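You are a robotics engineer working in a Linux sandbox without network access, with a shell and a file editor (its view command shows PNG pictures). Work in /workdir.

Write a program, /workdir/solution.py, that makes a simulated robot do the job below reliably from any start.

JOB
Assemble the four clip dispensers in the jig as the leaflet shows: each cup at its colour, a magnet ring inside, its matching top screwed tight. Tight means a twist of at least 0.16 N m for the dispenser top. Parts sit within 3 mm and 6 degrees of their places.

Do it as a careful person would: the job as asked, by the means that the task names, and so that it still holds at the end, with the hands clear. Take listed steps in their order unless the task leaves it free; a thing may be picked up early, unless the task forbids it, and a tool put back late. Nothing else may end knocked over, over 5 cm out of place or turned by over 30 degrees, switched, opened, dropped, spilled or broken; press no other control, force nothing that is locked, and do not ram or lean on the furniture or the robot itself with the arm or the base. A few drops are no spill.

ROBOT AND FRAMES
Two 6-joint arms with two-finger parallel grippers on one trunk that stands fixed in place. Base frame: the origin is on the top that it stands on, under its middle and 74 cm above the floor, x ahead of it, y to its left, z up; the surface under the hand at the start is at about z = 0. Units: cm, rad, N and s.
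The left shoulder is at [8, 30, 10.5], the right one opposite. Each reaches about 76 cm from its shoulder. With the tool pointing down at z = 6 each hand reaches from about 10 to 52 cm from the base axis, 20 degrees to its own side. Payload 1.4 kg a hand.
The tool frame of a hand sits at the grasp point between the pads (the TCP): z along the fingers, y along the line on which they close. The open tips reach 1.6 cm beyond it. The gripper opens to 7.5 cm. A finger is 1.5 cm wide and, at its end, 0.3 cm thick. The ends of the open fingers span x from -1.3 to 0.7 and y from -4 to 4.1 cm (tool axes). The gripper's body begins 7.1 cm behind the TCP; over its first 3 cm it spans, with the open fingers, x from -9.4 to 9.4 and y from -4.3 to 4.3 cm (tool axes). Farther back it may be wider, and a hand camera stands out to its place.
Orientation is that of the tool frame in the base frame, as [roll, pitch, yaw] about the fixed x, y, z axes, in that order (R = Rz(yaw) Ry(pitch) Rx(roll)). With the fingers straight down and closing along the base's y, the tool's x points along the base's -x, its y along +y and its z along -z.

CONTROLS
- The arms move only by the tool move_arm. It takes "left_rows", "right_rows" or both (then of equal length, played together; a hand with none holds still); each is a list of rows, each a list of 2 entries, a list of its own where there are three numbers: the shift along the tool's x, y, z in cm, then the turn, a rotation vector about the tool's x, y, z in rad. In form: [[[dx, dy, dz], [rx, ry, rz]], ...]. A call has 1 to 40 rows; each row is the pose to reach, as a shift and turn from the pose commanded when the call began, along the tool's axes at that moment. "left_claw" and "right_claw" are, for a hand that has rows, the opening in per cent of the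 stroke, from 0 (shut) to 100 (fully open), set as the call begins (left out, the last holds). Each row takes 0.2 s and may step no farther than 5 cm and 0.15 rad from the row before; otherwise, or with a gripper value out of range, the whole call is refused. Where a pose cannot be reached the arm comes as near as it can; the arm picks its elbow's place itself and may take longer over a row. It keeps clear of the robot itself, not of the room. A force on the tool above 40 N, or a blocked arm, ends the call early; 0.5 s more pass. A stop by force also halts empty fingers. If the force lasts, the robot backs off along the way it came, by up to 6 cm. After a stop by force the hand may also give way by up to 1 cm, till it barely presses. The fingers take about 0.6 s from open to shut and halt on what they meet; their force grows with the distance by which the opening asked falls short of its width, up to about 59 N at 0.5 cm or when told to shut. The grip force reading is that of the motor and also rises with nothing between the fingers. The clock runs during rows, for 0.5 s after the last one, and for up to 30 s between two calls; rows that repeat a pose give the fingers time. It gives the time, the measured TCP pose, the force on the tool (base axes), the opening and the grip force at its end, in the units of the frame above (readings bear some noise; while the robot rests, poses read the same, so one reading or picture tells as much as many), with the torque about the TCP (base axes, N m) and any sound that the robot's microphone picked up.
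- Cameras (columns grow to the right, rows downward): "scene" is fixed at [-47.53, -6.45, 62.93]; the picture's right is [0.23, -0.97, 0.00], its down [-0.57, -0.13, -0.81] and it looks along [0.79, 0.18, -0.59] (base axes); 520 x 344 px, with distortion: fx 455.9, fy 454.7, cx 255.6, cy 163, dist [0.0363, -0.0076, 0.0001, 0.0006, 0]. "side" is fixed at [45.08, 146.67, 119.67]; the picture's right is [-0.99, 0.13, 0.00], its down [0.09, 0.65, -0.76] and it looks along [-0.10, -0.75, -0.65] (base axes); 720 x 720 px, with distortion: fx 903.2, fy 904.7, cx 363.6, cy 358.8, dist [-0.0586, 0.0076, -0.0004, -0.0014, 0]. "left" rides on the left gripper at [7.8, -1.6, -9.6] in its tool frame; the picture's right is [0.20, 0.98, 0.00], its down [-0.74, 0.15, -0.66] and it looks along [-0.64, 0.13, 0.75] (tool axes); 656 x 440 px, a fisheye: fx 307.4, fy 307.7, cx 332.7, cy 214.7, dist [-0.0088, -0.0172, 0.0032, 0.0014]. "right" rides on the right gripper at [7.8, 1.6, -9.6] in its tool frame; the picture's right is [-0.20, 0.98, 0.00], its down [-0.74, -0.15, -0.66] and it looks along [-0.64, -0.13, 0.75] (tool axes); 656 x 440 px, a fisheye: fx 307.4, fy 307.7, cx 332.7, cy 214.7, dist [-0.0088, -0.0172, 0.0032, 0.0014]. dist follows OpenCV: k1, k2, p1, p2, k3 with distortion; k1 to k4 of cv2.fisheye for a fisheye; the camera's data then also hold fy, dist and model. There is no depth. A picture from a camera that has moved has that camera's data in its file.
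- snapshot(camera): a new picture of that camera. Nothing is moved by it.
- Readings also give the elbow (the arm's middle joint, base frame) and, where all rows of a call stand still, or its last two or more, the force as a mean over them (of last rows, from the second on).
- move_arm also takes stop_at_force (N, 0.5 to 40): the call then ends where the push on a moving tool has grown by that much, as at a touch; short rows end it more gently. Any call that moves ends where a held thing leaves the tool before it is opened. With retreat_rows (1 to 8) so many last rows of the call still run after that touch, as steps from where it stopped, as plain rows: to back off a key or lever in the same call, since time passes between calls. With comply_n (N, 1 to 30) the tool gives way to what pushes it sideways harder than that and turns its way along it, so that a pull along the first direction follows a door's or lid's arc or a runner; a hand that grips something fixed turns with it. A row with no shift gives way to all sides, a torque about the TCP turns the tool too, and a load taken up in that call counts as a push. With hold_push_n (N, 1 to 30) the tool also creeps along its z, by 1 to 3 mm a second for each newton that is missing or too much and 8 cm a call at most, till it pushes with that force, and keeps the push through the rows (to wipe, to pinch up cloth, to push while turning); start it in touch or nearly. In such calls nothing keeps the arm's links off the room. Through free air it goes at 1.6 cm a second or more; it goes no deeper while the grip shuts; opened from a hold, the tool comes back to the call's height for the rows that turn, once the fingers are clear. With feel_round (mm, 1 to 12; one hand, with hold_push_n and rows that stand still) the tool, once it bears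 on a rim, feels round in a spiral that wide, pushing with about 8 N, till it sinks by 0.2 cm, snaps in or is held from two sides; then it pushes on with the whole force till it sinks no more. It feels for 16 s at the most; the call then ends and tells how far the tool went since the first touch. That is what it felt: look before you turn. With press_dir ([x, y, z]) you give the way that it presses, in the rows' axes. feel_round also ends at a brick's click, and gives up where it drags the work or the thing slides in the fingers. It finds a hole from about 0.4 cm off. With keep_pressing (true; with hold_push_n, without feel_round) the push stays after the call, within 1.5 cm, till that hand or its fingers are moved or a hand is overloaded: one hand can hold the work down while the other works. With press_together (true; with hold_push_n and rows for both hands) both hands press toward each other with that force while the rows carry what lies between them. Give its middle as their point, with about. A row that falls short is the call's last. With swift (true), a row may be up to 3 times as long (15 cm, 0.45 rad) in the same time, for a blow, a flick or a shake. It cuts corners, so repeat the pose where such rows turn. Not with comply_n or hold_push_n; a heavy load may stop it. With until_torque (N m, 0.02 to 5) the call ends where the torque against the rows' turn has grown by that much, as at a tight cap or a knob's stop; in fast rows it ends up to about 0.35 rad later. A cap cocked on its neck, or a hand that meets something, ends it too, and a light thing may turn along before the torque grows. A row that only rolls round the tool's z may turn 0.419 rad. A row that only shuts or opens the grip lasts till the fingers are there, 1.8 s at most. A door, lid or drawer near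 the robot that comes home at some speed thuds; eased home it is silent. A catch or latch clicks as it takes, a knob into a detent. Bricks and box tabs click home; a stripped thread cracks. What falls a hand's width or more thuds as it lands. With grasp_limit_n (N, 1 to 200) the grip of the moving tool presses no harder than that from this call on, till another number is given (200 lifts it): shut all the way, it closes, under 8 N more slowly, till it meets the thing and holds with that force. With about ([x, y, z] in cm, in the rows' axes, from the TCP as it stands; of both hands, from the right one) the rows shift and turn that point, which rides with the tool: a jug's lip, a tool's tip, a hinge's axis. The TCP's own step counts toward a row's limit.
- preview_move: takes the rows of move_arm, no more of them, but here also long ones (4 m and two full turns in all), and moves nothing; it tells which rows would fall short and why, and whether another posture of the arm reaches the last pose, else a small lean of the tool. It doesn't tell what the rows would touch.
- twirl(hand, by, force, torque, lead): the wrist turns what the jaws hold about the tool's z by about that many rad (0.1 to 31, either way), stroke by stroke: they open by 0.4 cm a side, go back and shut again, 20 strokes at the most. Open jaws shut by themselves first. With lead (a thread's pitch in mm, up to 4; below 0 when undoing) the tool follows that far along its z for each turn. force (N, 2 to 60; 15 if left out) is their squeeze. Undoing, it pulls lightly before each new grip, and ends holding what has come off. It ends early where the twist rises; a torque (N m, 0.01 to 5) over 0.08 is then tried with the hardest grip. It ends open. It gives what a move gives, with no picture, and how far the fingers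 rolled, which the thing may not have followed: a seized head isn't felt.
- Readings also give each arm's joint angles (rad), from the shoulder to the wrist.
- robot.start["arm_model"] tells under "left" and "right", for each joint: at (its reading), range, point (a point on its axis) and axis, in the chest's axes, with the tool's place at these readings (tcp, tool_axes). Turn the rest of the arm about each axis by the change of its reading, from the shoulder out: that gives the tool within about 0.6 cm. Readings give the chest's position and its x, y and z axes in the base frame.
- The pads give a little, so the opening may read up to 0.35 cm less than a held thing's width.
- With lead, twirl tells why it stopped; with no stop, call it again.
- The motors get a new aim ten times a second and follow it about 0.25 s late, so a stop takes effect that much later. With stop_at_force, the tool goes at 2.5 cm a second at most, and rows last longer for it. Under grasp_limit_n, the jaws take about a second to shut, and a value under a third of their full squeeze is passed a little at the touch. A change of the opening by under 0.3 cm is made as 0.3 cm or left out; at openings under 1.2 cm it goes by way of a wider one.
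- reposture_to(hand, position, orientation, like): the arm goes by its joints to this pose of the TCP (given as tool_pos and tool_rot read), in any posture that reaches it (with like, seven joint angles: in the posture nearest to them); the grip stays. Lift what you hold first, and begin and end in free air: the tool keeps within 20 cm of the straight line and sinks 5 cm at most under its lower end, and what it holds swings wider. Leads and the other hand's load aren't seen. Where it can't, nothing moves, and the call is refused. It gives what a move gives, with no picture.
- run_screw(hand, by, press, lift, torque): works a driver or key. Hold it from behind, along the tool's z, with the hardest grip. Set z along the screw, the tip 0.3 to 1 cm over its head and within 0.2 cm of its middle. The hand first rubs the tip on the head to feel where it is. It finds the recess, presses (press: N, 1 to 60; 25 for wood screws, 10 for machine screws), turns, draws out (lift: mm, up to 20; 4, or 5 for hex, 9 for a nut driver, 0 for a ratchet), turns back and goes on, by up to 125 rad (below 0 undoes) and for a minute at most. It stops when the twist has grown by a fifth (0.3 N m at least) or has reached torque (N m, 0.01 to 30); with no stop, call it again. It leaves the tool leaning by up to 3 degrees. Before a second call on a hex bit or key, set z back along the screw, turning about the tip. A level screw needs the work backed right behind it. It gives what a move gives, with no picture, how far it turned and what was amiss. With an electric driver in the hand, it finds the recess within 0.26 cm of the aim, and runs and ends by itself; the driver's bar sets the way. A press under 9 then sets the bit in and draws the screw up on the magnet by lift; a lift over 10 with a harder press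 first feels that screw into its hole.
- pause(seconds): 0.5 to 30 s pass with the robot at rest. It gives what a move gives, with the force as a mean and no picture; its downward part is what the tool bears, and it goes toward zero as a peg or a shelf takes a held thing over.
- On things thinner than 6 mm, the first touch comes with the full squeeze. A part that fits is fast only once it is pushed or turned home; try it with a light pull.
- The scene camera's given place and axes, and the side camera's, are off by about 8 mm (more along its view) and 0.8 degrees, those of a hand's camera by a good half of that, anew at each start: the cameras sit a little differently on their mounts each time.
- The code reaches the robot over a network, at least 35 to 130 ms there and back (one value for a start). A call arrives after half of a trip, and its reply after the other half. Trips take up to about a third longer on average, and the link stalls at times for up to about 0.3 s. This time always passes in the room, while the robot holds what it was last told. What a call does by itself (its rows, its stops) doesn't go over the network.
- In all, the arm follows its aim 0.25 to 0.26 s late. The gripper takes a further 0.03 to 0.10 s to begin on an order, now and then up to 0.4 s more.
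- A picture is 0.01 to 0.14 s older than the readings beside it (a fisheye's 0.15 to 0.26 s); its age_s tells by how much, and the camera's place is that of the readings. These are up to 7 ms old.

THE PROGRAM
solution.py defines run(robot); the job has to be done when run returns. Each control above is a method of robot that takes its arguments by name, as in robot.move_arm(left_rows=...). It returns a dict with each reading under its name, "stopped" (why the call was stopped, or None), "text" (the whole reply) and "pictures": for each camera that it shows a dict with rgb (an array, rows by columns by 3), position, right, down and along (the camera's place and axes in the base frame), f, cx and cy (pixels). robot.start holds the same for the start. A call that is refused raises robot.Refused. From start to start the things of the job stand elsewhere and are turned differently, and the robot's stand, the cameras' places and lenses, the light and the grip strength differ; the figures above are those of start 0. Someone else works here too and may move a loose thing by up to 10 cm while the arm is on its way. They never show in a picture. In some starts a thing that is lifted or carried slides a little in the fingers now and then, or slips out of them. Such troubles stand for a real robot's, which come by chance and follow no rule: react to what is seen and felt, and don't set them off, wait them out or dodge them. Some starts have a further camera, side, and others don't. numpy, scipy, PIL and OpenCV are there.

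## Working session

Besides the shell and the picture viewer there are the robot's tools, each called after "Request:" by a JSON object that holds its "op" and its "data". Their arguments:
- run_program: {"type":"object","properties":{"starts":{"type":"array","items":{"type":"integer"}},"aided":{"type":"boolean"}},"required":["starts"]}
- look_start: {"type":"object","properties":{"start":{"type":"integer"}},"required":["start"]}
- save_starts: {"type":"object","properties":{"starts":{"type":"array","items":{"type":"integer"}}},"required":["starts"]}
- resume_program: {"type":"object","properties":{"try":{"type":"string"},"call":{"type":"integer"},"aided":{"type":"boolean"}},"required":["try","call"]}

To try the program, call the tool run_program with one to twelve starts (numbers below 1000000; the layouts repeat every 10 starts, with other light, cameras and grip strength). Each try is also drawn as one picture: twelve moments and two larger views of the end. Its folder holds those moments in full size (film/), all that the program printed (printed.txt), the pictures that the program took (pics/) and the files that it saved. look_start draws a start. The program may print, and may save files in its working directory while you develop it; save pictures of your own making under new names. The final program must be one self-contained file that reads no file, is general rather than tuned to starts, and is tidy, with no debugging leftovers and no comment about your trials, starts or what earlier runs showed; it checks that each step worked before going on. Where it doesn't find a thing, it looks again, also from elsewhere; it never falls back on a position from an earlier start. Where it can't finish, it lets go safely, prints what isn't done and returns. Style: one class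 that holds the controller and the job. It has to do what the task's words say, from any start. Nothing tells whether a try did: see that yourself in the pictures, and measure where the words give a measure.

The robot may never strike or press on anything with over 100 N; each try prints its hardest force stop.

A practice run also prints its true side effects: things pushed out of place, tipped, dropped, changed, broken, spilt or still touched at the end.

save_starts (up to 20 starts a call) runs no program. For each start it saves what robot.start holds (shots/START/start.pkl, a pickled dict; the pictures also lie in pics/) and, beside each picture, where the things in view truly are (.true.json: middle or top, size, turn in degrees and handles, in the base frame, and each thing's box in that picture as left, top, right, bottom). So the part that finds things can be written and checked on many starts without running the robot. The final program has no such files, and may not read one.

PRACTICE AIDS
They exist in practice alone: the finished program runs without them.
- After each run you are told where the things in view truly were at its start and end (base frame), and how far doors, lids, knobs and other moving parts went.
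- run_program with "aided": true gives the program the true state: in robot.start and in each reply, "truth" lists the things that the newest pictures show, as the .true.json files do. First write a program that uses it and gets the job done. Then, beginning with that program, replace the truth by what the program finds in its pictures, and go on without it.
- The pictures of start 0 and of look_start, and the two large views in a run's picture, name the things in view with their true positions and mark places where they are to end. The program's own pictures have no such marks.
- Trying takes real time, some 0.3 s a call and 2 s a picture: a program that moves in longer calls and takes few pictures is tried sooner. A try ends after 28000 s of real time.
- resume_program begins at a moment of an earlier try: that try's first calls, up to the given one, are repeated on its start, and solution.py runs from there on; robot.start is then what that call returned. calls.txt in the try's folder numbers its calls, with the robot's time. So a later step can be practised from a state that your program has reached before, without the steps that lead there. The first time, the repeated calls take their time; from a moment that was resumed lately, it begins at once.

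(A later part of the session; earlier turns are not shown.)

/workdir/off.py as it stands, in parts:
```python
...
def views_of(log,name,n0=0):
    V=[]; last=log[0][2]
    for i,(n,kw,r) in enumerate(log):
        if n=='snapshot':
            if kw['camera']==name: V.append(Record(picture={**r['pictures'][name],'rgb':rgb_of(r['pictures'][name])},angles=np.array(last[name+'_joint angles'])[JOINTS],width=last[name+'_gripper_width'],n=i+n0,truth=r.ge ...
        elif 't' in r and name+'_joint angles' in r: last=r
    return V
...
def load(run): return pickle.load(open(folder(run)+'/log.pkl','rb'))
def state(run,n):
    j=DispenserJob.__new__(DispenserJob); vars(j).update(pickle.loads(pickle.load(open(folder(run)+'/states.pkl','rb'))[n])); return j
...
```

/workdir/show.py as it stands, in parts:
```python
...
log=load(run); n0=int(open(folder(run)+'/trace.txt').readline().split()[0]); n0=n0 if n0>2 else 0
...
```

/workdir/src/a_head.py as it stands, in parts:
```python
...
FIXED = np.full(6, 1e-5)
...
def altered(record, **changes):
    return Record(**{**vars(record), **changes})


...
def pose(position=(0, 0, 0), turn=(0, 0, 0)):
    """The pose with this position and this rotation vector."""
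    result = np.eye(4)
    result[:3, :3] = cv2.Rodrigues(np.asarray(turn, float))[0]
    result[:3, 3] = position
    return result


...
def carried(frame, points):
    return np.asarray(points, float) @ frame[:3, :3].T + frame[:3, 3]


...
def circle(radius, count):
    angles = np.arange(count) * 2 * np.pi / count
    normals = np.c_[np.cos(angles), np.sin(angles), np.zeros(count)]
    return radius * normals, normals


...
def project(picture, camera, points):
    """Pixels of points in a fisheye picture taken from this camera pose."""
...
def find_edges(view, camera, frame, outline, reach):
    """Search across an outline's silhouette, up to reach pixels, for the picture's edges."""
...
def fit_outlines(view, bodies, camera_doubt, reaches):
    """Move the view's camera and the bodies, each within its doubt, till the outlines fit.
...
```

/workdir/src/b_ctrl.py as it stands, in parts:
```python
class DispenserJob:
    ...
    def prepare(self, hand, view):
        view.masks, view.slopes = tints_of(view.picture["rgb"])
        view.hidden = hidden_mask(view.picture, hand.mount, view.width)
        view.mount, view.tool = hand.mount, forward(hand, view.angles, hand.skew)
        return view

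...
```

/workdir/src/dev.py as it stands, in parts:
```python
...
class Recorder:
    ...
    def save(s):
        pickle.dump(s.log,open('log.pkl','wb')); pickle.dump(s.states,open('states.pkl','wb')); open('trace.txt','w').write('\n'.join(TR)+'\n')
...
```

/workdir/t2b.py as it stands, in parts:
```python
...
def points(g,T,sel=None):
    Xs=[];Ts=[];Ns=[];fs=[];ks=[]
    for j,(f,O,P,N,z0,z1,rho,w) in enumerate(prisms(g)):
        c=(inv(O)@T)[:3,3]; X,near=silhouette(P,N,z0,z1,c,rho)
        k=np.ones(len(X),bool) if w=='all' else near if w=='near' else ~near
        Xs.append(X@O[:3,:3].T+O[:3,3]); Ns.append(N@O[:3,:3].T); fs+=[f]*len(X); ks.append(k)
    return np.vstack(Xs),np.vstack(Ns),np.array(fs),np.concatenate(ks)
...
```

```bash
cd /workdir; cat src/c_job.py; cat src/dev.py; cat src/exp4.py; cat show.py; cat off.py; cat ed.py; cat mk
```

```text
    # ------------------------------------------------------------------------ fine motion

    def correction(self, hand, goal, joints, twist):
        """Turns of these joints alone that best take the tool to the goal, and the error left."""
        tool, jacobian = jacobian_of(hand, hand.angles, hand.skew)
        error, steps = difference(goal, tool), np.zeros(6)
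        weights = np.array([1, 1, 1, 1, 1, twist])
        steps[joints] = np.linalg.lstsq(jacobian[:, joints] * weights[:, None], error * weights, rcond=None)[0]
        return steps, error - jacobian @ steps

    def hover(self, hand, goal, gap):
        """The pose from which the shoulder alone lowers the tool by gap into the goal."""
        angles = self.posture(hand, goal, hand.angles)
        if angles is None:
            raise Trouble(f"the {hand.name} arm does not reach")
        angles[SHOULDER] += gap / jacobian_of(hand, angles, hand.skew)[1][2, SHOULDER]
        return forward(hand, angles, hand.skew)

    def line_up(self, hand, sight, gap, tolerance):
        """Come to hover gap over the pose that sight() measures, and trim with the wrist."""
        goal = sight()
        for attempt in range(10):
            steps, rest = self.correction(hand, goal, [SHOULDER] + WRIST, 3)
            miss = self.correction(hand, goal, [SHOULDER], 0)[1]
            height = self.tool(hand)[2, 3] - goal[2, 3]
            trace(' line_up', attempt, 'miss', miss * DEG, 'h', height, 'rest tilt', deg(norm(rest[3:5])), deg(steps))  #D
            if norm(rest[3:5]) > 0.035 or norm(miss[:2]) > 0.9 or not 0.3 * gap < height < gap + 0.5:
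                self.move(hand, self.hover(hand, goal, gap), 1.0)
            elif norm(miss[:2]) > tolerance * (1 + attempt / 8) or abs(miss[5]) > 0.02:
                steps[SHOULDER] = 0
                self.trim(hand, np.where(abs(steps) > 0.0015, steps, 0))
            else:
                return goal
            goal = sight()
        raise Trouble(f"the {hand.name} hand does not line up")

    def sink(self, hand, height, relax=True):
        """Lower the tool to this height by the shoulder alone."""
        tool, jacobian = jacobian_of(hand, hand.angles, hand.skew)
        step = np.eye(6)[SHOULDER] * (height - tool[2, 3]) / jacobian[2, SHOULDER]
        self.follow(hand, [hand.angles + share * step for share in eased(abs(height - tool[2, 3]), 0.4)], relax)

    # ------------------------------------------------------------------------ picking

    def grasp_pose(self, part, yaw, tilt):
        """The tool's pose for taking a part, at the yaw nearest to this one that its shape allows."""
        if part.kind == "cup":
            yaw += wrapped(yaw_of(part.pose) - yaw, np.pi / 2)
        x, z = PAD_POINT[part.kind]
        return tool_pose(carried(part.pose, GRIP_HEIGHT[part.kind] * UP), yaw, tilt) @ pose((-x, 0, -z))

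    def room_at(self, hand, tool, width, ignore):
        """The clearance at a pose and on the way down to it; -inf where the arm does not reach."""
        room, angles = np.inf, None
        for distance in (0, 2, 5):
            angles = (self.leaning if distance > 2 else self.posture)(hand, backed(tool, distance), angles)
            if angles is None:
                return -np.inf
            room = min(room, self.clearance(hand, angles, width, ignore))
        return room

    def best_grasp(self, hand, part, tilts):
        """The grasp that has the most room for the least tilt and twist, or None."""
        bearing = self.bearing(hand, part.pose)
        twists = np.radians(np.arange(-105, 106, 15))
        if part.kind == "cup":
            twists = wrapped(yaw_of(part.pose) - bearing, np.pi / 2) + np.radians([-90, 0, 90])
        options = sorted((3 * abs(tilt) + 0.5 * abs(twist), twist, tilt) for twist in twists for tilt in tilts)
        best = None
        for cost, twist, tilt in options:
            if best and best.cost <= cost:
                break
            room = self.room_at(hand, self.grasp_pose(part, bearing + twist, tilt), open_for(part), part)
            cost += 4 * max(1.2 - room, 0)
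            if room > 0.3 and not (best and best.cost <= cost):
                best = Record(hand=hand, part=part, yaw=bearing + twist, tilt=tilt, cost=cost, room=room)
        return best

    def plan_pick(self, parts):
        """The best grasp among these parts: upright by the left hand if possible."""
        for hands, tilts in (([self.left], [0]), ([self.left, self.right], np.radians(np.arange(-20, 60, 7.5)[::1] + 5))):
            grasps = [self.best_grasp(hand, part, tilts) for hand in hands for part in parts]
            grasps = [grasp for grasp in grasps if grasp and (grasp.room > 0.6 or len(hands) > 1)]
            if grasps:
                return min(grasps, key=lambda grasp: grasp.cost)
        raise Trouble(f"no {parts[0].kind} can be reached")

    def pick(self, grasp):
        """Take a part up; the hand ends just above the table."""
        hand, part = grasp.hand, grasp.part
        trace('PICK', hand.name, part.kind, part.tint, part.pose[:2, 3], 'yaw', deg(grasp.yaw), 'tilt', deg(grasp.tilt), 'room', grasp.room)  #D
        self.travel(hand, backed(self.grasp_pose(part, grasp.yaw, grasp.tilt), 5), open_for(part))
        self.scan(self.look(hand))
        found = [other for other in self.lying(part.kind, part.tint) if other.seen and apart(other.pose, part.pose) < 2]
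        if not found:
            self.forget(part)
            raise Trouble(f"the {part.kind} is no longer where it was")
        part = found[0]
        if self.room_at(hand, self.grasp_pose(part, grasp.yaw, grasp.tilt), open_for(part), part) < min(grasp.room, 0.8) - 0.3:
            raise Trouble(f"something is in the way of the {part.kind}")

        def sight():
            self.look(hand)
            if not part.seen:
                raise Trouble(f"the {part.kind} is not between the fingers")
            return self.grasp_pose(part, grasp.yaw, grasp.tilt)

        self.move(hand, self.hover(hand, self.grasp_pose(part, grasp.yaw, grasp.tilt), 0.8))
        goal = self.line_up(hand, sight, 0.8, 0.3 if part.kind == "cup" else 0.17)
        for _ in range(3):
            self.sink(hand, goal[2, 3])
            goal = sight()
            trace(' at grasp', difference(goal, self.tool(hand)) * DEG)  #D
            if abs(self.tool(hand)[2, 3] - goal[2, 3]) < (0.4 if part.kind == "cup" else 0.15):
                break
        self.grip(hand, 0, grasp_limit_n=GRIP_FORCE[part.kind])
        trace(' closed', hand.width, self.reply[hand.name + '_gripper_force'])  #D
        if abs(hand.width - 2 * RADIUS[part.kind] + 0.1) > 0.45:
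            raise Trouble(f"the fingers missed the {part.kind}")
        tool = self.tool(hand)
        self.forget(part)
        part.pose = inv(tool) @ upright(*part.pose[:3, 3], yaw_of(tool))
        part.pose[1, 3] = 0
        hand.held = part
        self.move(hand, raised(tool, 1.5))
        self.look(hand)

    def let_go(self, hand):
        """Open the fingers a little and draw them back; returns the part, at its pose."""
        part, tool = hand.held, self.tool(hand)
        self.grip(hand, open_for(part))
        part.pose, hand.held = tool @ part.pose, None
        self.move(hand, backed(self.tool(hand), 4.5))
        return part

    # ------------------------------------------------------------------------ setting down

    def free_spot(self, hand):
        """The nearest place on the table where the held part can be left for an upright grasp."""
        part, here = hand.held, self.tool(hand) @ hand.held.pose
        twist = yaw_of(here) - self.bearing(hand, here)
        places = carried(self.jig.pose, [(x, y, 0) for x in range(-32, 31, 2) for y in range(-8, 23, 2)])
        room = np.min([part_distance(other, places) for other in self.parts()]
                      + [jig_distance(self.jig.pose, places), board_distance(self.board, places),
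                         trunk_distance(places)], axis=0)
        order = np.argsort(norm(places - here[:3, 3], axis=1) + 6 * np.maximum(6.5 - room, 0))
        for place in places[order[room[order] > 4]]:
            spot = upright(*place, self.bearing(hand, pose(place)) + twist)
            if self.room_at(hand, raised(spot, 0.5) @ inv(part.pose), open_for(part), None) > 1.0:
                hand.held = None
                grasp = self.best_grasp(self.left, altered(part, pose=raised(spot, 0)), [0])
                hand.held = part
                if grasp and grasp.room > 1.1 and self.posture(self.left, raised(self.grasp_pose(grasp.part, grasp.yaw, 0), 4)) is not None:
                    return spot
        raise Trouble(f"there is no free place for the {part.kind}")

    def set_down(self, hand, spot):
        """Stand the held part on the table."""
        trace('SET DOWN', spot[:2, 3])  #D
        self.travel(hand, raised(spot, 1.5) @ inv(hand.held.pose))
        self.look(hand)
        self.move(hand, raised(spot, -0.25) @ inv(hand.held.pose), 0.5)
        trace(' down', difference(self.tool(hand) @ hand.held.pose, spot) * DEG)  #D
        part = self.let_go(hand)
        part.pose = upright(*part.pose[:2, 3], 0, yaw_of(part.pose))
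        self.loose.append(part)
        self.look(hand)

    def fetch(self, parts):
        """Get one of these parts into the upright left hand, by way of the table if need be."""
        grasp = self.plan_pick(parts)
        if grasp.tilt or grasp.hand is self.right:
            self.pick(grasp)
            self.set_down(grasp.hand, self.free_spot(grasp.hand))
            grasp = self.plan_pick(self.loose[-1:])
        self.pick(grasp)

    # ------------------------------------------------------------------------ assembling

    def pocket(self, slot):
        return self.jig.pose @ upright(POCKETS[slot], 0, POCKET_FLOOR, -np.pi / 2)

    def bring_over(self, hand, seat, height, twists):
        """Carry the held part over its seat, twisted so that the arm has room; returns that twist."""
        def cost(twist):
            tool = seat @ upright(0, 0, height, twist) @ inv(hand.held.pose)
            angles = self.posture(hand, tool)
            return np.inf if angles is None else abs(twist) + 2 * max(1.5 - self.clearance(hand, angles, hand.width), 0)

        twist = min(twists, key=cost)
        trace('OVER', deg(twist), cost(twist))  #D
        self.travel(hand, seat @ upright(0, 0, height, twist) @ inv(hand.held.pose))
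        return twist

    def insert_cup(self):
        hand = self.left
        slot = self.order.index(hand.held.tint)
        depth = POCKET_RIM - POCKET_FLOOR
        twist = self.bring_over(hand, self.pocket(slot), depth + 2, np.radians([0, 90, -90]))
        seat = self.pocket(slot) @ upright(0, 0, 0, twist)

        def sight():
            self.look(hand)
            return raised(seat, depth - 0.1) @ inv(hand.held.pose)

        goal = self.line_up(hand, sight, 0.6, 0.07)
        self.sink(hand, goal[2, 3] - depth - 0.1)
        hand.held.outline = neck_outline(hand.held.tint)
        self.look(hand)
        trace(' inserted', difference(self.tool(hand) @ hand.held.pose, seat) * DEG)  #D
        if (self.tool(hand) @ hand.held.pose)[2, 3] > POCKET_FLOOR + 0.5:
            raise Trouble("the cup rests on the pocket's rim")
        cup = self.let_go(hand)
        cup.pose, cup.doubt = seat, np.array([0.1, 0.1, 0.1, 1e-4, 1e-4, 1e-4])
        self.placed["cup", slot] = cup
        self.look(hand)
        trace(' placed', cup.seen, difference(cup.pose, seat) * DEG)  #D

    def insert_ring(self, slot):
        hand, cup = self.left, self.placed["cup", slot]
        mouth = lambda twist: upright(*cup.pose[:2, 3], POCKET_FLOOR + MOUTH, yaw_of(self.pocket(slot)) + twist)
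        twist = self.bring_over(hand, mouth(0), 2.5, np.radians([0, -30, 30, -60, 60, -90]))

        def sight():
            self.look(hand)
            trace('   cup', cup.seen, cup.stat, difference(cup.pose, self.pocket(slot))[:3])  #D
            return raised(mouth(twist), -0.1) @ inv(hand.held.pose)

        goal = self.line_up(hand, sight, 0.6, 0.05)
        self.sink(hand, goal[2, 3] - 0.4)
        self.look(hand)
        trace(' inserted', difference(self.tool(hand) @ hand.held.pose, mouth(twist)) * DEG)  #D
        ring = self.let_go(hand)
        self.placed["ring", slot] = ring
        self.look(hand)

    def seat_top(self):
        hand = self.left
        slot = self.order.index(hand.held.tint)
        cup = self.placed["cup", slot]
        mouth = lambda twist: upright(*cup.pose[:2, 3], POCKET_FLOOR + MOUTH, yaw_of(self.pocket(slot)) + twist)
        twist = self.bring_over(hand, mouth(0), 3.5, np.radians([0, -30, 30, -60, 60, -90]))

        def sight():
            self.look(hand)
            trace('   cup', cup.seen, cup.stat, difference(cup.pose, self.pocket(slot))[:3])  #D
            return raised(mouth(twist), -0.1) @ inv(hand.held.pose)

        goal = self.line_up(hand, sight, 0.6, 0.06)
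        self.sink(hand, goal[2, 3] - 1.5, False)
        self.look(hand)
        trace(' seated', difference(self.tool(hand) @ hand.held.pose, mouth(twist)) * DEG, self.reply['left_wrist_force'])  #D

import pickle, time, traceback
np.set_printoptions(suppress=True, linewidth=250, precision=2)
deg=np.degrees; DEG=np.array([1,1,1,57.3,57.3,57.3]); REC=[None]; TR=[]
def trace(*a):
    r=REC[0]; line=' '.join([str(r.n if r else '')]+[f'{x:.2f}' if isinstance(x,(float,np.floating)) else str(x) for x in a])
    TR.append(line)
    if r is None: print(line)
class Recorder:
    def __init__(s, robot):
        s._r=robot; s.start=robot.start; s.Refused=robot.Refused; s.log=[('start',{},dict(robot.start))]; s.n=0; s.truth=robot.start.get('truth'); REC[0]=s; s.states={}; TR.clear()
    def __getattr__(s, name):
        def call(**kw):
            t0=time.time(); r=getattr(s._r,name)(**kw); s.n+=1; d=dict(r); d['real']=time.time()-t0
            if d.get('pictures'): d['pictures']={k:{**p,'rgb':cv2.imencode('.jpg',p['rgb'],[cv2.IMWRITE_JPEG_QUALITY,95,cv2.IMWRITE_JPEG_SAMPLING_FACTOR,cv2.IMWRITE_JPEG_SAMPLING_FACTOR_444])[1]} for k,p in d['pictures'].items()}
            s.log.append((name,kw,d))
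            if name=='snapshot': s.truth=r.get('truth')
            return r
        return call
    def mark(s,job):
        s.states[s.n]=pickle.dumps({k:v for k,v in vars(job).items() if k!='robot'}); trace('MARK')
    def save(s):
        pickle.dump(s.log,open('log.pkl','wb')); pickle.dump(s.states,open('states.pkl','wb')); open('trace.txt','w').write('\n'.join(TR)+'\n')
def restored(rec,run,n):
    j=DispenserJob.__new__(DispenserJob); vars(j).update(pickle.loads(pickle.load(open(f'/workdir/runs/{run}/states.pkl','rb'))[n])); j.robot=rec; rec.n=n
    rec.log[0]=pickle.load(open(f'/workdir/runs/{run}/log.pkl','rb'))[0]; rec.start=rec.log[0][2]
    return fresh(j)
def fresh(j):
    j.jig.outline=jig_outline(j.order)
    for p in j.loose+[h.held for h in (j.left,j.right) if h.held]: p.outline=part_outline(p.kind,p.tint)
    for (k,_),p in j.placed.items(): p.outline=neck_outline(p.tint) if k=='cup' else part_outline(p.kind,p.tint)
    return j
def run(robot):
    rec=Recorder(robot); j=restored(rec,'007_start1',32)
    for p in j.loose: p.outline=part_outline(p.kind,p.tint)
    c=j.placed['cup',0]; c.outline=neck_outline('red'); c.doubt=np.array([0.1,0.1,0.1,1e-4,1e-4,1e-4])
    t0=time.time()
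    try:
        j.anchor(j.left)
        j.fetch([p for p in j.loose if p.kind=='ring']); rec.mark(j)
        j.insert_ring(0); rec.mark(j)
    except Exception:
        trace(traceback.format_exc()); print(traceback.format_exc()[-300:])
    finally:
        trace('real',time.time()-t0,'cpu',time.process_time()); rec.save()
# usage: show.py run out cols scale n1 n2 ... [crop x0 y0 x1 y1]
from off import *
a=sys.argv; run=a[1]; cols=int(a[2]); sc=float(a[3]); rest=a[4:]; box=(0,0,656,440)
if 'crop' in rest: k=rest.index('crop'); box=tuple(map(int,rest[k+1:])); rest=rest[:k]
log=load(run); n0=int(open(folder(run)+'/trace.txt').readline().split()[0]); n0=n0 if n0>2 else 0
ims=[]
for n in map(int,rest):
    p=list(log[n-n0][2]['pictures'].values())[0]; im=rgb_of(p)[box[1]:box[3],box[0]:box[2]]
    im=cv2.resize(im,None,fx=sc,fy=sc,interpolation=cv2.INTER_CUBIC if sc>1 else cv2.INTER_AREA); cv2.putText(im,str(n),(4,16),0,0.55,(255,255,255),1); ims.append(im)
while len(ims)%cols: ims.append(ims[0]*0)
save('v/a.png',np.vstack([np.hstack(ims[i:i+cols]) for i in range(0,len(ims),cols)]))
import pickle, sys, time, glob, numpy as np, cv2
exec(''.join(open('/workdir/src/'+f).read() for f in ('a_head.py','b_ctrl.py','c_job.py','dev.py')))
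from geo import save
class Fake:
    def __init__(s,start): s.start=start
def rgb_of(p): return p['rgb'] if p['rgb'].ndim==3 else cv2.imdecode(p['rgb'],1)
def views_of(log,name,n0=0):
    V=[]; last=log[0][2]
    for i,(n,kw,r) in enumerate(log):
        if n=='snapshot':
            if kw['camera']==name: V.append(Record(picture={**r['pictures'][name],'rgb':rgb_of(r['pictures'][name])},angles=np.array(last[name+'_joint angles'])[JOINTS],width=last[name+'_gripper_width'],n=i+n0,truth=r.get('truth')))
        elif 't' in r and name+'_joint angles' in r: last=r
    return V
def folder(run): return sorted(glob.glob(f'/workdir/runs/{run}*'))[0]
def load(run): return pickle.load(open(folder(run)+'/log.pkl','rb'))
def state(run,n):
    j=DispenserJob.__new__(DispenserJob); vars(j).update(pickle.loads(pickle.load(open(folder(run)+'/states.pkl','rb'))[n])); return j
TRUEJIG=upright(36.77,9.89,0,np.radians(45))
def edit(f,*pairs):
    p='/workdir/src/'+f; s=open(p).read()
    for a,b in zip(pairs[::2],pairs[1::2]):
        if isinstance(a,tuple):
            i=s.index(a[0]); k=s.index(a[1],i) if a[1] else len(s); s=s[:i]+b+s[k:]
        else:
            assert s.count(a)==1,(s.count(a),a); s=s.replace(a,b)
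    open(p,'w').write(s)
#!/bin/bash
cd /workdir/src; cat a_head.py b_ctrl.py c_job.py dev.py $1.py > ../solution.py; python3 -m py_compile ../solution.py
```

```bash
cd /workdir; python3 - <<'E'
import re
s=open('show.py').read()
s=s.replace("n0=n0 if n0>2 else 0","n0=n0-1 if n0>2 else 0\nif 'n0' in log[0][1]: n0=log[0][1]['n0']")
open('show.py','w').write(s)
s=open('src/dev.py').read()
s=s.replace("rec.log[0]=pickle.load(open(f'/workdir/runs/{run}/log.pkl','rb'))[0];","rec.log[0]=('start',{'n0':n},pickle.load(open(f'/workdir/runs/{run}/log.pkl','rb'))[0][2]);")
open('src/dev.py','w').write(s)
E
cat runs/009_start1/trace.txt; cat runs/009_start1/calls.txt | tail -25 | cut -c1-150; python3 show.py 009 3 2 39 42 45 49 51 54 crop 210 70 450 290; ls runs/009_start1 runs/009_start1/film
```

```text
33 PICK left ring black [29.09 16.59] yaw -30.17 tilt 0.00 room 1.39
33 travel left [29.04 16.62  6.94] 24 short -0.20 zmax 11.18
35   look 202 [('rb', (51, np.float64(0.94))), ('rb', (51, np.float64(0.94))), ('rb', (42, np.float64(0.78))), ('tb', (15, np.float64(1.0)))] [-0.45 -0.22  0.01  0.33  0.32  0.03]
35   new ring black [26.29 30.49] 0.00 47 0.87 [array([20.16,  3.39]), array([32.04, 21.96]), array([29.1, 16.6])]
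37   look 156 [('rb', (40, np.float64(0.74))), ('rb', (50, np.float64(0.93))), ('rb', (52, np.float64(0.96))), ('rb', (47, np.float64(0.87)))] [-0.01  0.05  0.07  0.08 -0.07  0.01]
37  line_up 0 miss [ 0.08 -0.07 -0.03 -0.32 -0.23 -0.1 ] h 0.91 rest tilt 0.14 [ 0.    2.05  0.   -0.27 -0.09 -0.11]
39   look 135 [('rb', (37, np.float64(0.69))), ('rb', (50, np.float64(0.93))), ('rb', (50, np.float64(0.93))), ('rb', (47, np.float64(0.87)))] [ 0.   -0.   -0.04 -0.04 -0.    0.01]
39  at grasp [ 0.08 -0.07 -0.11 -0.24 -0.16 -0.12]
40  closed 3.09 38.50
42   load 41 0.93 [-0.09  0.06  0.07 -0.11 -0.18 -0.  ]
42   look 172 [('rb', (39, np.float64(0.72))), ('rb', (50, np.float64(0.93))), ('rb', (47, np.float64(0.87))), ('tg', (30, np.float64(0.97)))] [ 0.   -0.02 -0.05  0.01  0.05  0.  ]
42 MARK
42 OVER -60.00 1.05
42 travel left [46.87 20.34 11.21] 40 short -0.19 zmax 11.40
45   load 40 0.91 [-0.09  0.02  0.12 -0.46 -1.29 -0.01]
45   look 199 [('cb', (74, np.float64(0.97))), ('cy', (37, np.float64(0.88))), ('cr', (32, np.float64(0.91)))] [ 0.28  0.05  0.03  0.33 -0.07  0.07]
45    cup True (32, np.float64(0.91)) [0.04 0.03 0.09]
45  line_up 0 miss [-0.36  0.08 -0.01 -0.22 -2.97  0.1 ] h 2.62 rest tilt 3.82 [ 0.    3.75  0.    0.83 -0.17  0.17]
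47   load 40 0.91 [-0.07  0.01  0.08  0.02 -0.    0.  ]
47   look 204 [('cb', (68, np.float64(0.89))), ('cy', (39, np.float64(0.8))), ('cr', (15, np.float64(1.0)))] [-0.04  0.13 -0.03 -0.07  0.06  0.17]
47    cup True (15, np.float64(1.0)) [0.04 0.03 0.09]
47  line_up 1 miss [ 0.09 -0.17 -0.    0.26 -0.   -0.22] h 0.45 rest tilt 0.82 [ 0.    0.58  0.   -0.31 -0.44 -0.24]
49   load 39 0.89 [ 0.04 -0.02 -0.05 -0.1  -0.04 -0.  ]
49   look 203 [('cb', (72, np.float64(0.95))), ('cy', (37, np.float64(0.82))), ('cr', (21, np.float64(0.95)))] [-0.    0.14  0.07  0.29 -0.05  0.1 ]
49    cup True (21, np.float64(0.95)) [0.04 0.04 0.07]
49  line_up 2 miss [-0.04 -0.04  0.    0.64  0.27  0.07] h 0.48 rest tilt 0.83 [ 0.    0.66  0.    0.04 -0.19  0.06]
51   load 29 0.66 [-0.04  0.02  0.05 -0.12 -0.28 -0.  ]
51   look 198 [('cb', (73, np.float64(0.96))), ('cy', (38, np.float64(0.81))), ('rb', (18, np.float64(0.53)))] [ 0.03 -0.07 -0.01 -0.24 -0.07 -0.1 ]
51  inserted [ 0.04 -0.   -0.26 -0.84 -0.15 -0.06]
54   look 210 [('cb', (75, np.float64(0.99))), ('cy', (33, np.float64(0.8))), ('cr', (32, np.float64(0.53)))] [ 0.07 -0.1   0.07  0.09  0.05  0.06]
54 MARK
54 real 74.61 cpu 2.14
30 54.4 s move_arm
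31 56.0 s move_arm
32 56.1 s snapshot
33 56.9 s reposture_to
34 63.2 s move_arm
35 63.3 s snapshot
36 66.3 s move_arm
37 66.4 s snapshot
38 68.9 s move_arm
39 69.0 s snapshot
40 70.4 s move_arm
41 72.4 s move_arm
42 72.5 s snapshot
43 81.3 s move_arm
44 82.5 s move_arm
45 82.6 s snapshot
46 85.1 s move_arm
47 85.2 s snapshot
48 86.7 s move_arm
49 86.8 s snapshot
50 89.3 s move_arm
51 89.4 s snapshot
52 90.5 s move_arm
53 92.9 s move_arm
54 93.0 s snapshot
runs/009_start1:
calls.txt
film
film.png
log.pkl
pics
printed.txt
solution.py
states.pkl
trace.txt

runs/009_start1/film:
00_56s.png
01_63s.png
02_63s.png
03_69s.png
04_69s.png
05_81s.png
06_81s.png
07_87s.png
08_87s.png
09_93s.png
10_93s.png
11_93s.png
```

View /workdir/v/a.png

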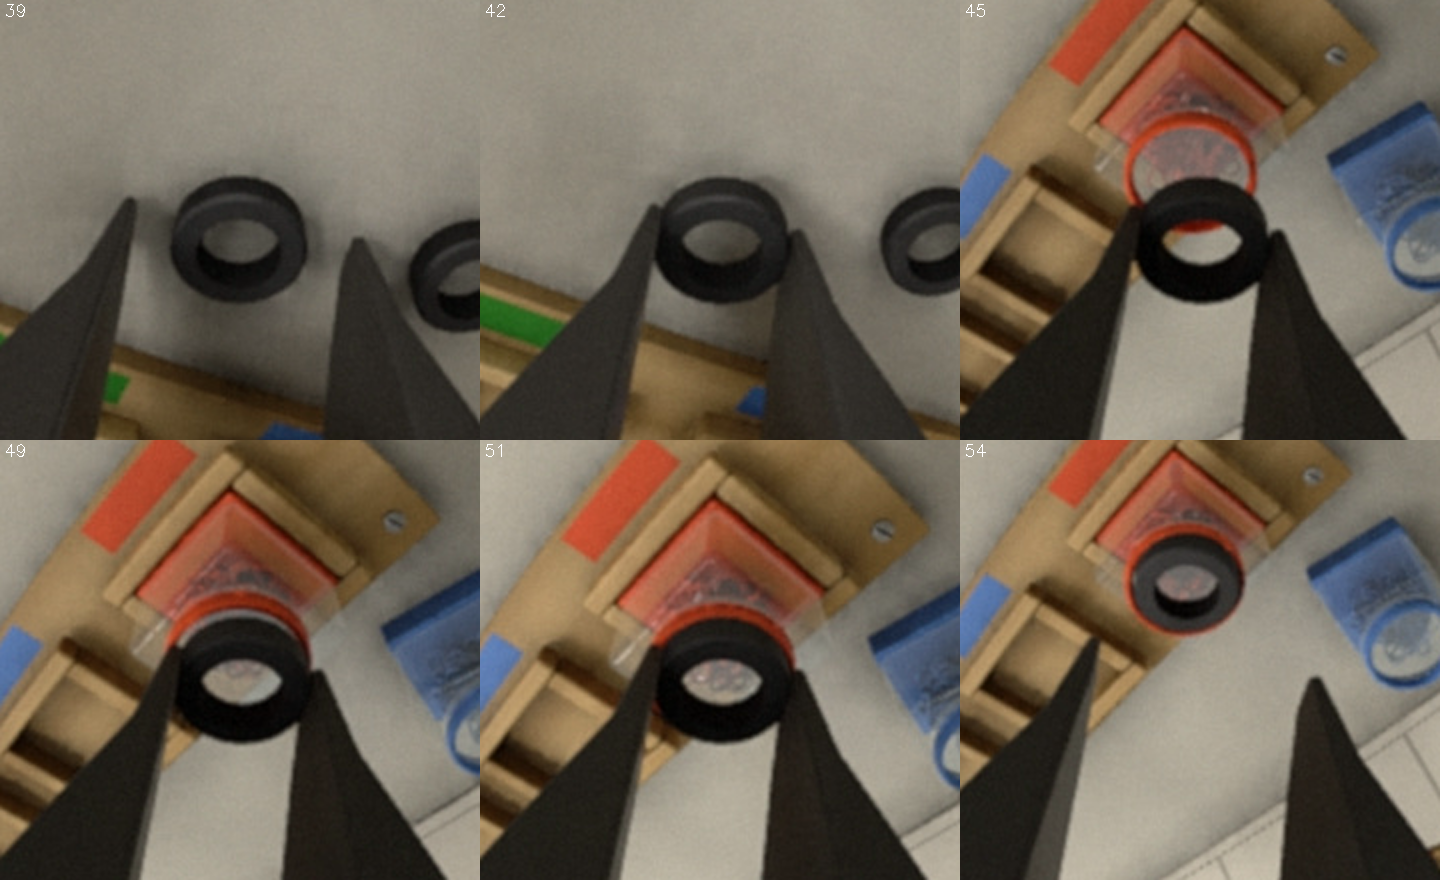

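```bash
cd /workdir; cat runs/009_start1/printed.txt | head -30; ls shots/1 shots/1/pics; python3 - <<'E'
import json
d=json.load(open('/workdir/shots/1/pics/000_scene.true.json'))
for t in (d if isinstance(d,list) else d.get('things',d)): print(str(t)[:260])
E
```

```text
shots/1:
pics
start.pkl

shots/1/pics:
000_left.json
000_left.png
000_left.true.json
000_right.json
000_right.png
000_right.true.json
000_scene.json
000_scene.png
000_scene.true.json
000_side.json
000_side.png
000_side.true.json
{'name': 'dispenser cup', 'centre': [45.2, 40.4, 2.9], 'size': [4.6, 4.6, 5.8], 'yaw': -113.0, 'tilt': 0, 'foot_top_z': [0.0, 5.8], 'box': [230, 232, 250, 262]}
{'name': 'magnet ring', 'centre': [25.8, 29.9, 0.5], 'size': [3.2, 3.2, 1.0], 'yaw': -57.0, 'tilt': 0, 'foot_top_z': [0.0, 1.0], 'box': [288, 199, 300, 209]}
{'name': 'dispenser cup', 'centre': [54.6, 15.8, 2.9], 'size': [4.6, 4.6, 5.8], 'yaw': -147.0, 'tilt': 0, 'foot_top_z': [0.0, 5.8], 'box': [163, 181, 186, 209]}
{'name': 'magnet ring', 'centre': [31.5, 21.4, 0.5], 'size': [3.2, 3.2, 1.0], 'yaw': -76.0, 'tilt': 0, 'foot_top_z': [0.0, 1.0], 'box': [256, 186, 267, 195]}
{'name': 'dispenser cup', 'centre': [64.3, 37.3, 2.9], 'size': [4.6, 4.6, 5.8], 'yaw': -154.0, 'tilt': 0, 'foot_top_z': [0.0, 5.8], 'box': [143, 246, 173, 280]}
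{'name': 'magnet ring', 'centre': [28.5, 16.1, 0.5], 'size': [3.2, 3.2, 1.0], 'yaw': -60.0, 'tilt': 0, 'foot_top_z': [0.0, 1.0], 'box': [258, 172, 269, 182]}
{'name': 'dispenser cup', 'centre': [51.7, 28.4, 2.9], 'size': [4.6, 4.6, 5.8], 'yaw': -124.0, 'tilt': 0, 'foot_top_z': [0.0, 5.8], 'box': [187, 207, 211, 236]}
{'name': 'magnet ring', 'centre': [19.4, 3.0, 0.5], 'size': [3.2, 3.2, 1.0], 'yaw': -23.0, 'tilt': 0, 'foot_top_z': [0.0, 1.0], 'box': [268, 141, 279, 150]}
{'name': 'dispenser top', 'centre': [25.3, -17.3, 1.0], 'size': [4.7, 4.7, 2.0], 'yaw': -12.0, 'tilt': 0, 'foot_top_z': [0.0, 2.0]}
{'name': 'dispenser top', 'centre': [12.4, 0.4, 1.0], 'size': [4.7, 4.7, 2.0], 'yaw': -32.0, 'tilt': 0, 'foot_top_z': [0.0, 2.0], 'box': [283, 128, 298, 141]}
{'name': 'dispenser top', 'centre': [18.8, -5.9, 1.0], 'size': [4.7, 4.7, 2.0], 'yaw': -69.0, 'tilt': 0, 'foot_top_z': [0.0, 2.0], 'box': [257, 123, 272, 135]}
{'name': 'dispenser top', 'centre': [8.1, -9.8, 1.0], 'size': [4.7, 4.7, 2.0], 'yaw': -39.0, 'tilt': 0, 'foot_top_z': [0.0, 2.0], 'box': [282, 111, 295, 123]}
{'name': 'postal box lid flap', 'centre': [55.8, 58.6, 0.2], 'handles': [[55.1, 58.0, 0.2]], 'moves': 'turns', 'axis': [-0.71, 0.71, 0.0], 'pivot': [57.0, 59.9, 0.2], 'now': 0.0, 'shut_open': [90.0, 0.0], 'box': [183, 313, 262, 346]}
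{'name': 'leaflet', 'centre': [58.0, -4.2, 13.3], 'size': [42.0, 19.3, 26.5], 'yaw': -139.0, 'tilt': 0, 'foot_top_z': [0.0, 26.5], 'box': [57, 50, 199, 216]}
{'name': 'postal box left lid wing', 'centre': [69.4, 56.9, 0.2], 'handles': [[69.4, 55.4, 0.2]], 'moves': 'turns', 'axis': [-0.71, -0.71, 0.0], 'pivot': [68.4, 58.2, 0.2], 'now': 0.0, 'shut_open': [90.0, 0.0], 'box': [148, 326, 178, 346]}
{'name': 'postal box lid', 'centre': [61.9, 64.7, 0.2], 'moves': 'turns', 'axis': [-0.71, 0.71, 0.0], 'pivot': [66.8, 69.6, 0.2], 'now': 0.0, 'shut_open': [90.0, 0.0], 'box': [167, 323, 240, 346]}
```

View /workdir/runs/009_start1/film.png

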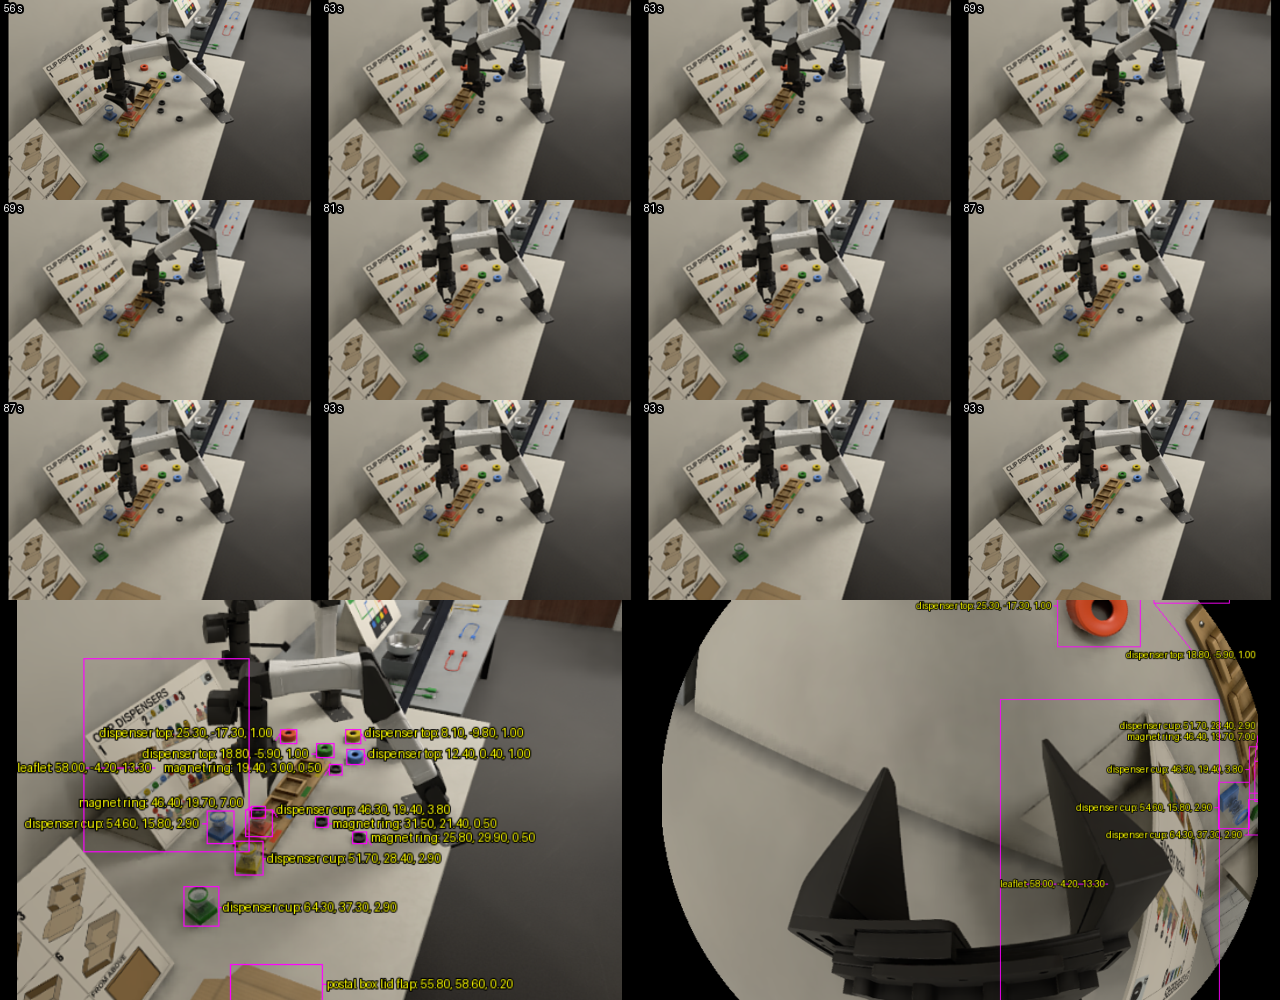

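```bash
cd /workdir; cat crop.py; ls runs/*/pics | head -60; ls v; python3 - <<'E'
from off import *
for r in ['002','003','004_start0']:
    log=load(r)
    print(r,[(i,kw.get('camera')) for i,(n,kw,d) in enumerate(log) if n=='snapshot'])
E
```

```text
import sys
from PIL import Image
# crop.py out scale file x0 y0 x1 y1 [file x0 y0 x1 y1 ...]
out=sys.argv[1]; s=float(sys.argv[2]); a=sys.argv[3:]; ims=[]
while a:
    f=a[0]; b=list(map(int,a[1:5])); a=a[5:]
    im=Image.open(f).convert('RGB').crop(b); ims.append(im.resize((int(im.width*s),int(im.height*s)),Image.BICUBIC))
W=Image.new('RGB',(sum(i.width for i in ims),max(i.height for i in ims))); x=0
for i in ims: W.paste(i,(x,0)); x+=i.width
W.save(out)
runs/002_start1/pics:
000_left.json
000_left.png
000_right.json
000_right.png
000_scene.json
000_scene.png
000_side.json
000_side.png

runs/003_start0/pics:
000_left.json
000_left.png
000_right.json
000_right.png
000_scene.json
000_scene.png
000_side.json
000_side.png
002_left.json
002_left.png
004_left.json
004_left.png
007_left.json
007_left.png
009_left.json
009_left.png
011_left.json
011_left.png
014_left.json
014_left.png
016_left.json
016_left.png
019_left.json
019_left.png
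021_left.json
021_left.png
023_left.json
023_left.png
026_left.json
026_left.png
028_left.json
028_left.png
030_left.json
030_left.png
033_left.json
033_left.png
035_left.json
035_left.png
036_side.json
036_side.png

runs/004_start0/pics:
000_left.json
000_left.png
000_right.json
000_right.png
000_scene.json
000_scene.png
000_side.json
a.png
b.png
left.png
scene.pngTraceback (most recent call last):
  File "<stdin>", line 3, in <module>
  File "/workdir/off.py", line 15, in load
    def load(run): return pickle.load(open(folder(run)+'/log.pkl','rb'))
                                      ~~~~^^^^^^^^^^^^^^^^^^^^^^^^^^^^^
FileNotFoundError: [Errno 2] No such file or directory: '/workdir/runs/002_start1/log.pkl'
```

```bash
cd /workdir; python3 - <<'E'
import json,glob
from PIL import Image
best=[]
for s in range(20):
    f=f'shots/{s}/pics/000_side.true.json'
    try: d=json.load(open(f))
    except: continue
    for t in (d if isinstance(d,list) else d.get('things',d)):
        if t['name']=='leaflet' and 'box' in t: b=t['box']; best.append(((b[2]-b[0])*(b[3]-b[1]),s,b))
best.sort(reverse=True); print(best[:5])
_,s,b=best[0]
im=Image.open(f'shots/{s}/pics/000_side.png').crop(b); im=im.resize((im.width*4,im.height*4),Image.BICUBIC); im.save('v/a.png'); print(im.size)
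E
```

```text
[(96096, 15, [-6, 308, 267, 660]), (94764, 11, [-6, 102, 292, 420]), (89365, 10, [-8, 410, 297, 703]), (87567, 14, [-8, 178, 281, 481]), (73140, 13, [-8, 190, 222, 508])]
(1092, 1408)
```

View /workdir/v/a.png

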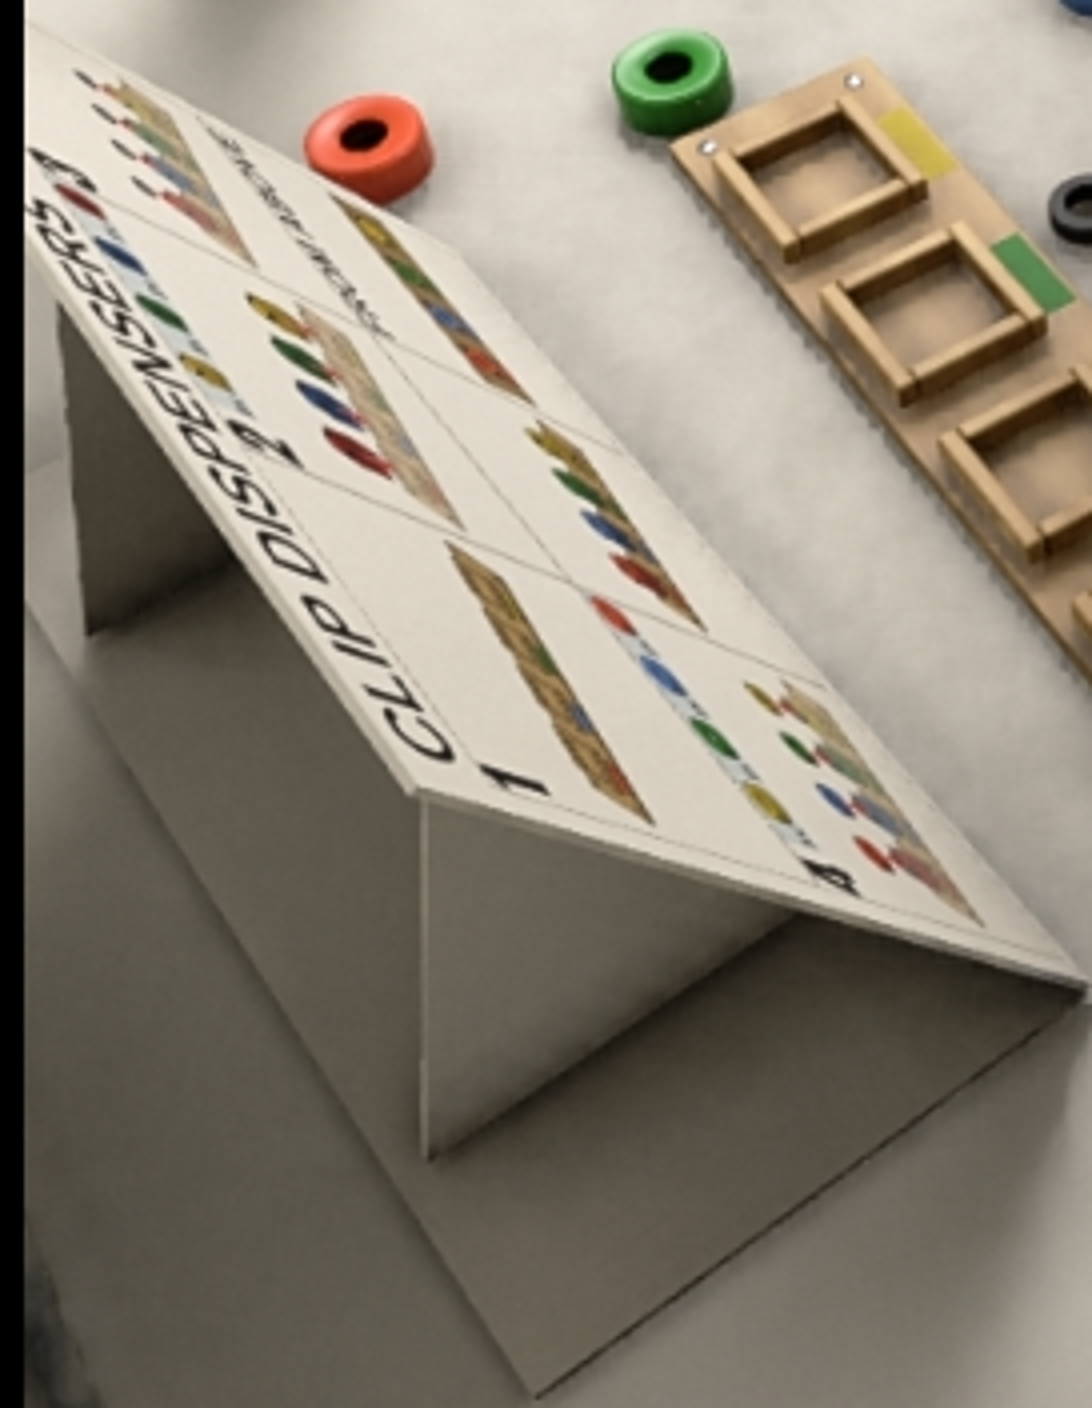

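```bash
cd /workdir; cat > t20.py <<'E'
from off import *
log=load('009'); V={v.n:v for v in views_of(log,'left',32)}
j=state('009',42); h=j.left
print(h.held.pose, h.mount)
ims=[]
for n in (39,42,49,51):
    v=j.prepare(h,V[n]); im=v.picture['rgb'][150:240,275:385]
    im=np.clip((im/255.)**0.6*255,0,255).astype(np.uint8)
    im=cv2.resize(im,None,fx=6,fy=6,interpolation=cv2.INTER_CUBIC)
    if n>40:
        p=altered(h.held,doubt=np.array([.4,.1,.01,.02,.15,.02])); vv=altered(v,tool=np.eye(4)); fit_outlines(vv,[p],FIXED,(16,10,6,4,2.5,2.5))
        e=find_edges(vv,v.mount,p.pose,p.outline,2.5); px=project(v.picture,v.mount,carried(p.pose,e.points))
        g=((e.pixels-px)*e.across).sum(1); outer=norm(e.points[:,:2],axis=1)>1.3
        print(n,p.pose[:3,3],[ (round(g[m].mean(),2),m.sum()) for m in (outer&(e.points[:,2]<.5),outer&(e.points[:,2]>.5),~outer&(e.points[:,2]<.5),~outer&(e.points[:,2]>.5))])
        for a,b in zip(px,e.pixels):
            cv2.circle(im,tuple(((a-(275,150)+.5)*6).astype(int)),2,(0,255,0),-1); cv2.circle(im,tuple(((b-(275,150)+.5)*6).astype(int)),2,(255,0,255),-1)
    ims.append(im)
save('v/a.png',np.vstack([np.hstack(ims[:2]),np.hstack(ims[2:])]))
E
python3 t20.py
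```

```text
[[-1.    0.    0.01 -0.21]
 [ 0.    1.    0.    0.06]
 [-0.01  0.   -1.    2.11]
 [ 0.    0.    0.    1.  ]] [[  0.2   -0.74  -0.64   8.41]
 [  0.98   0.15   0.13  -1.64]
 [ -0.    -0.66   0.75 -10.17]
 [  0.     0.     0.     1.  ]]
42 [-0.21  0.06  2.11] [(np.float64(0.01), np.int64(13)), (np.float64(-0.03), np.int64(13)), (np.float64(-0.16), np.int64(8)), (np.float64(-0.04), np.int64(7))]
49 [-0.21  0.05  2.12] [(np.float64(-0.18), np.int64(11)), (np.float64(-0.3), np.int64(12)), (np.float64(-0.56), np.int64(8)), (np.float64(-0.13), np.int64(8))]
51 [-0.21  0.05  2.12] [(np.float64(-0.03), np.int64(1)), (np.float64(-0.22), np.int64(13)), (np.float64(-0.35), np.int64(9)), (np.float64(-0.02), np.int64(8))]
```

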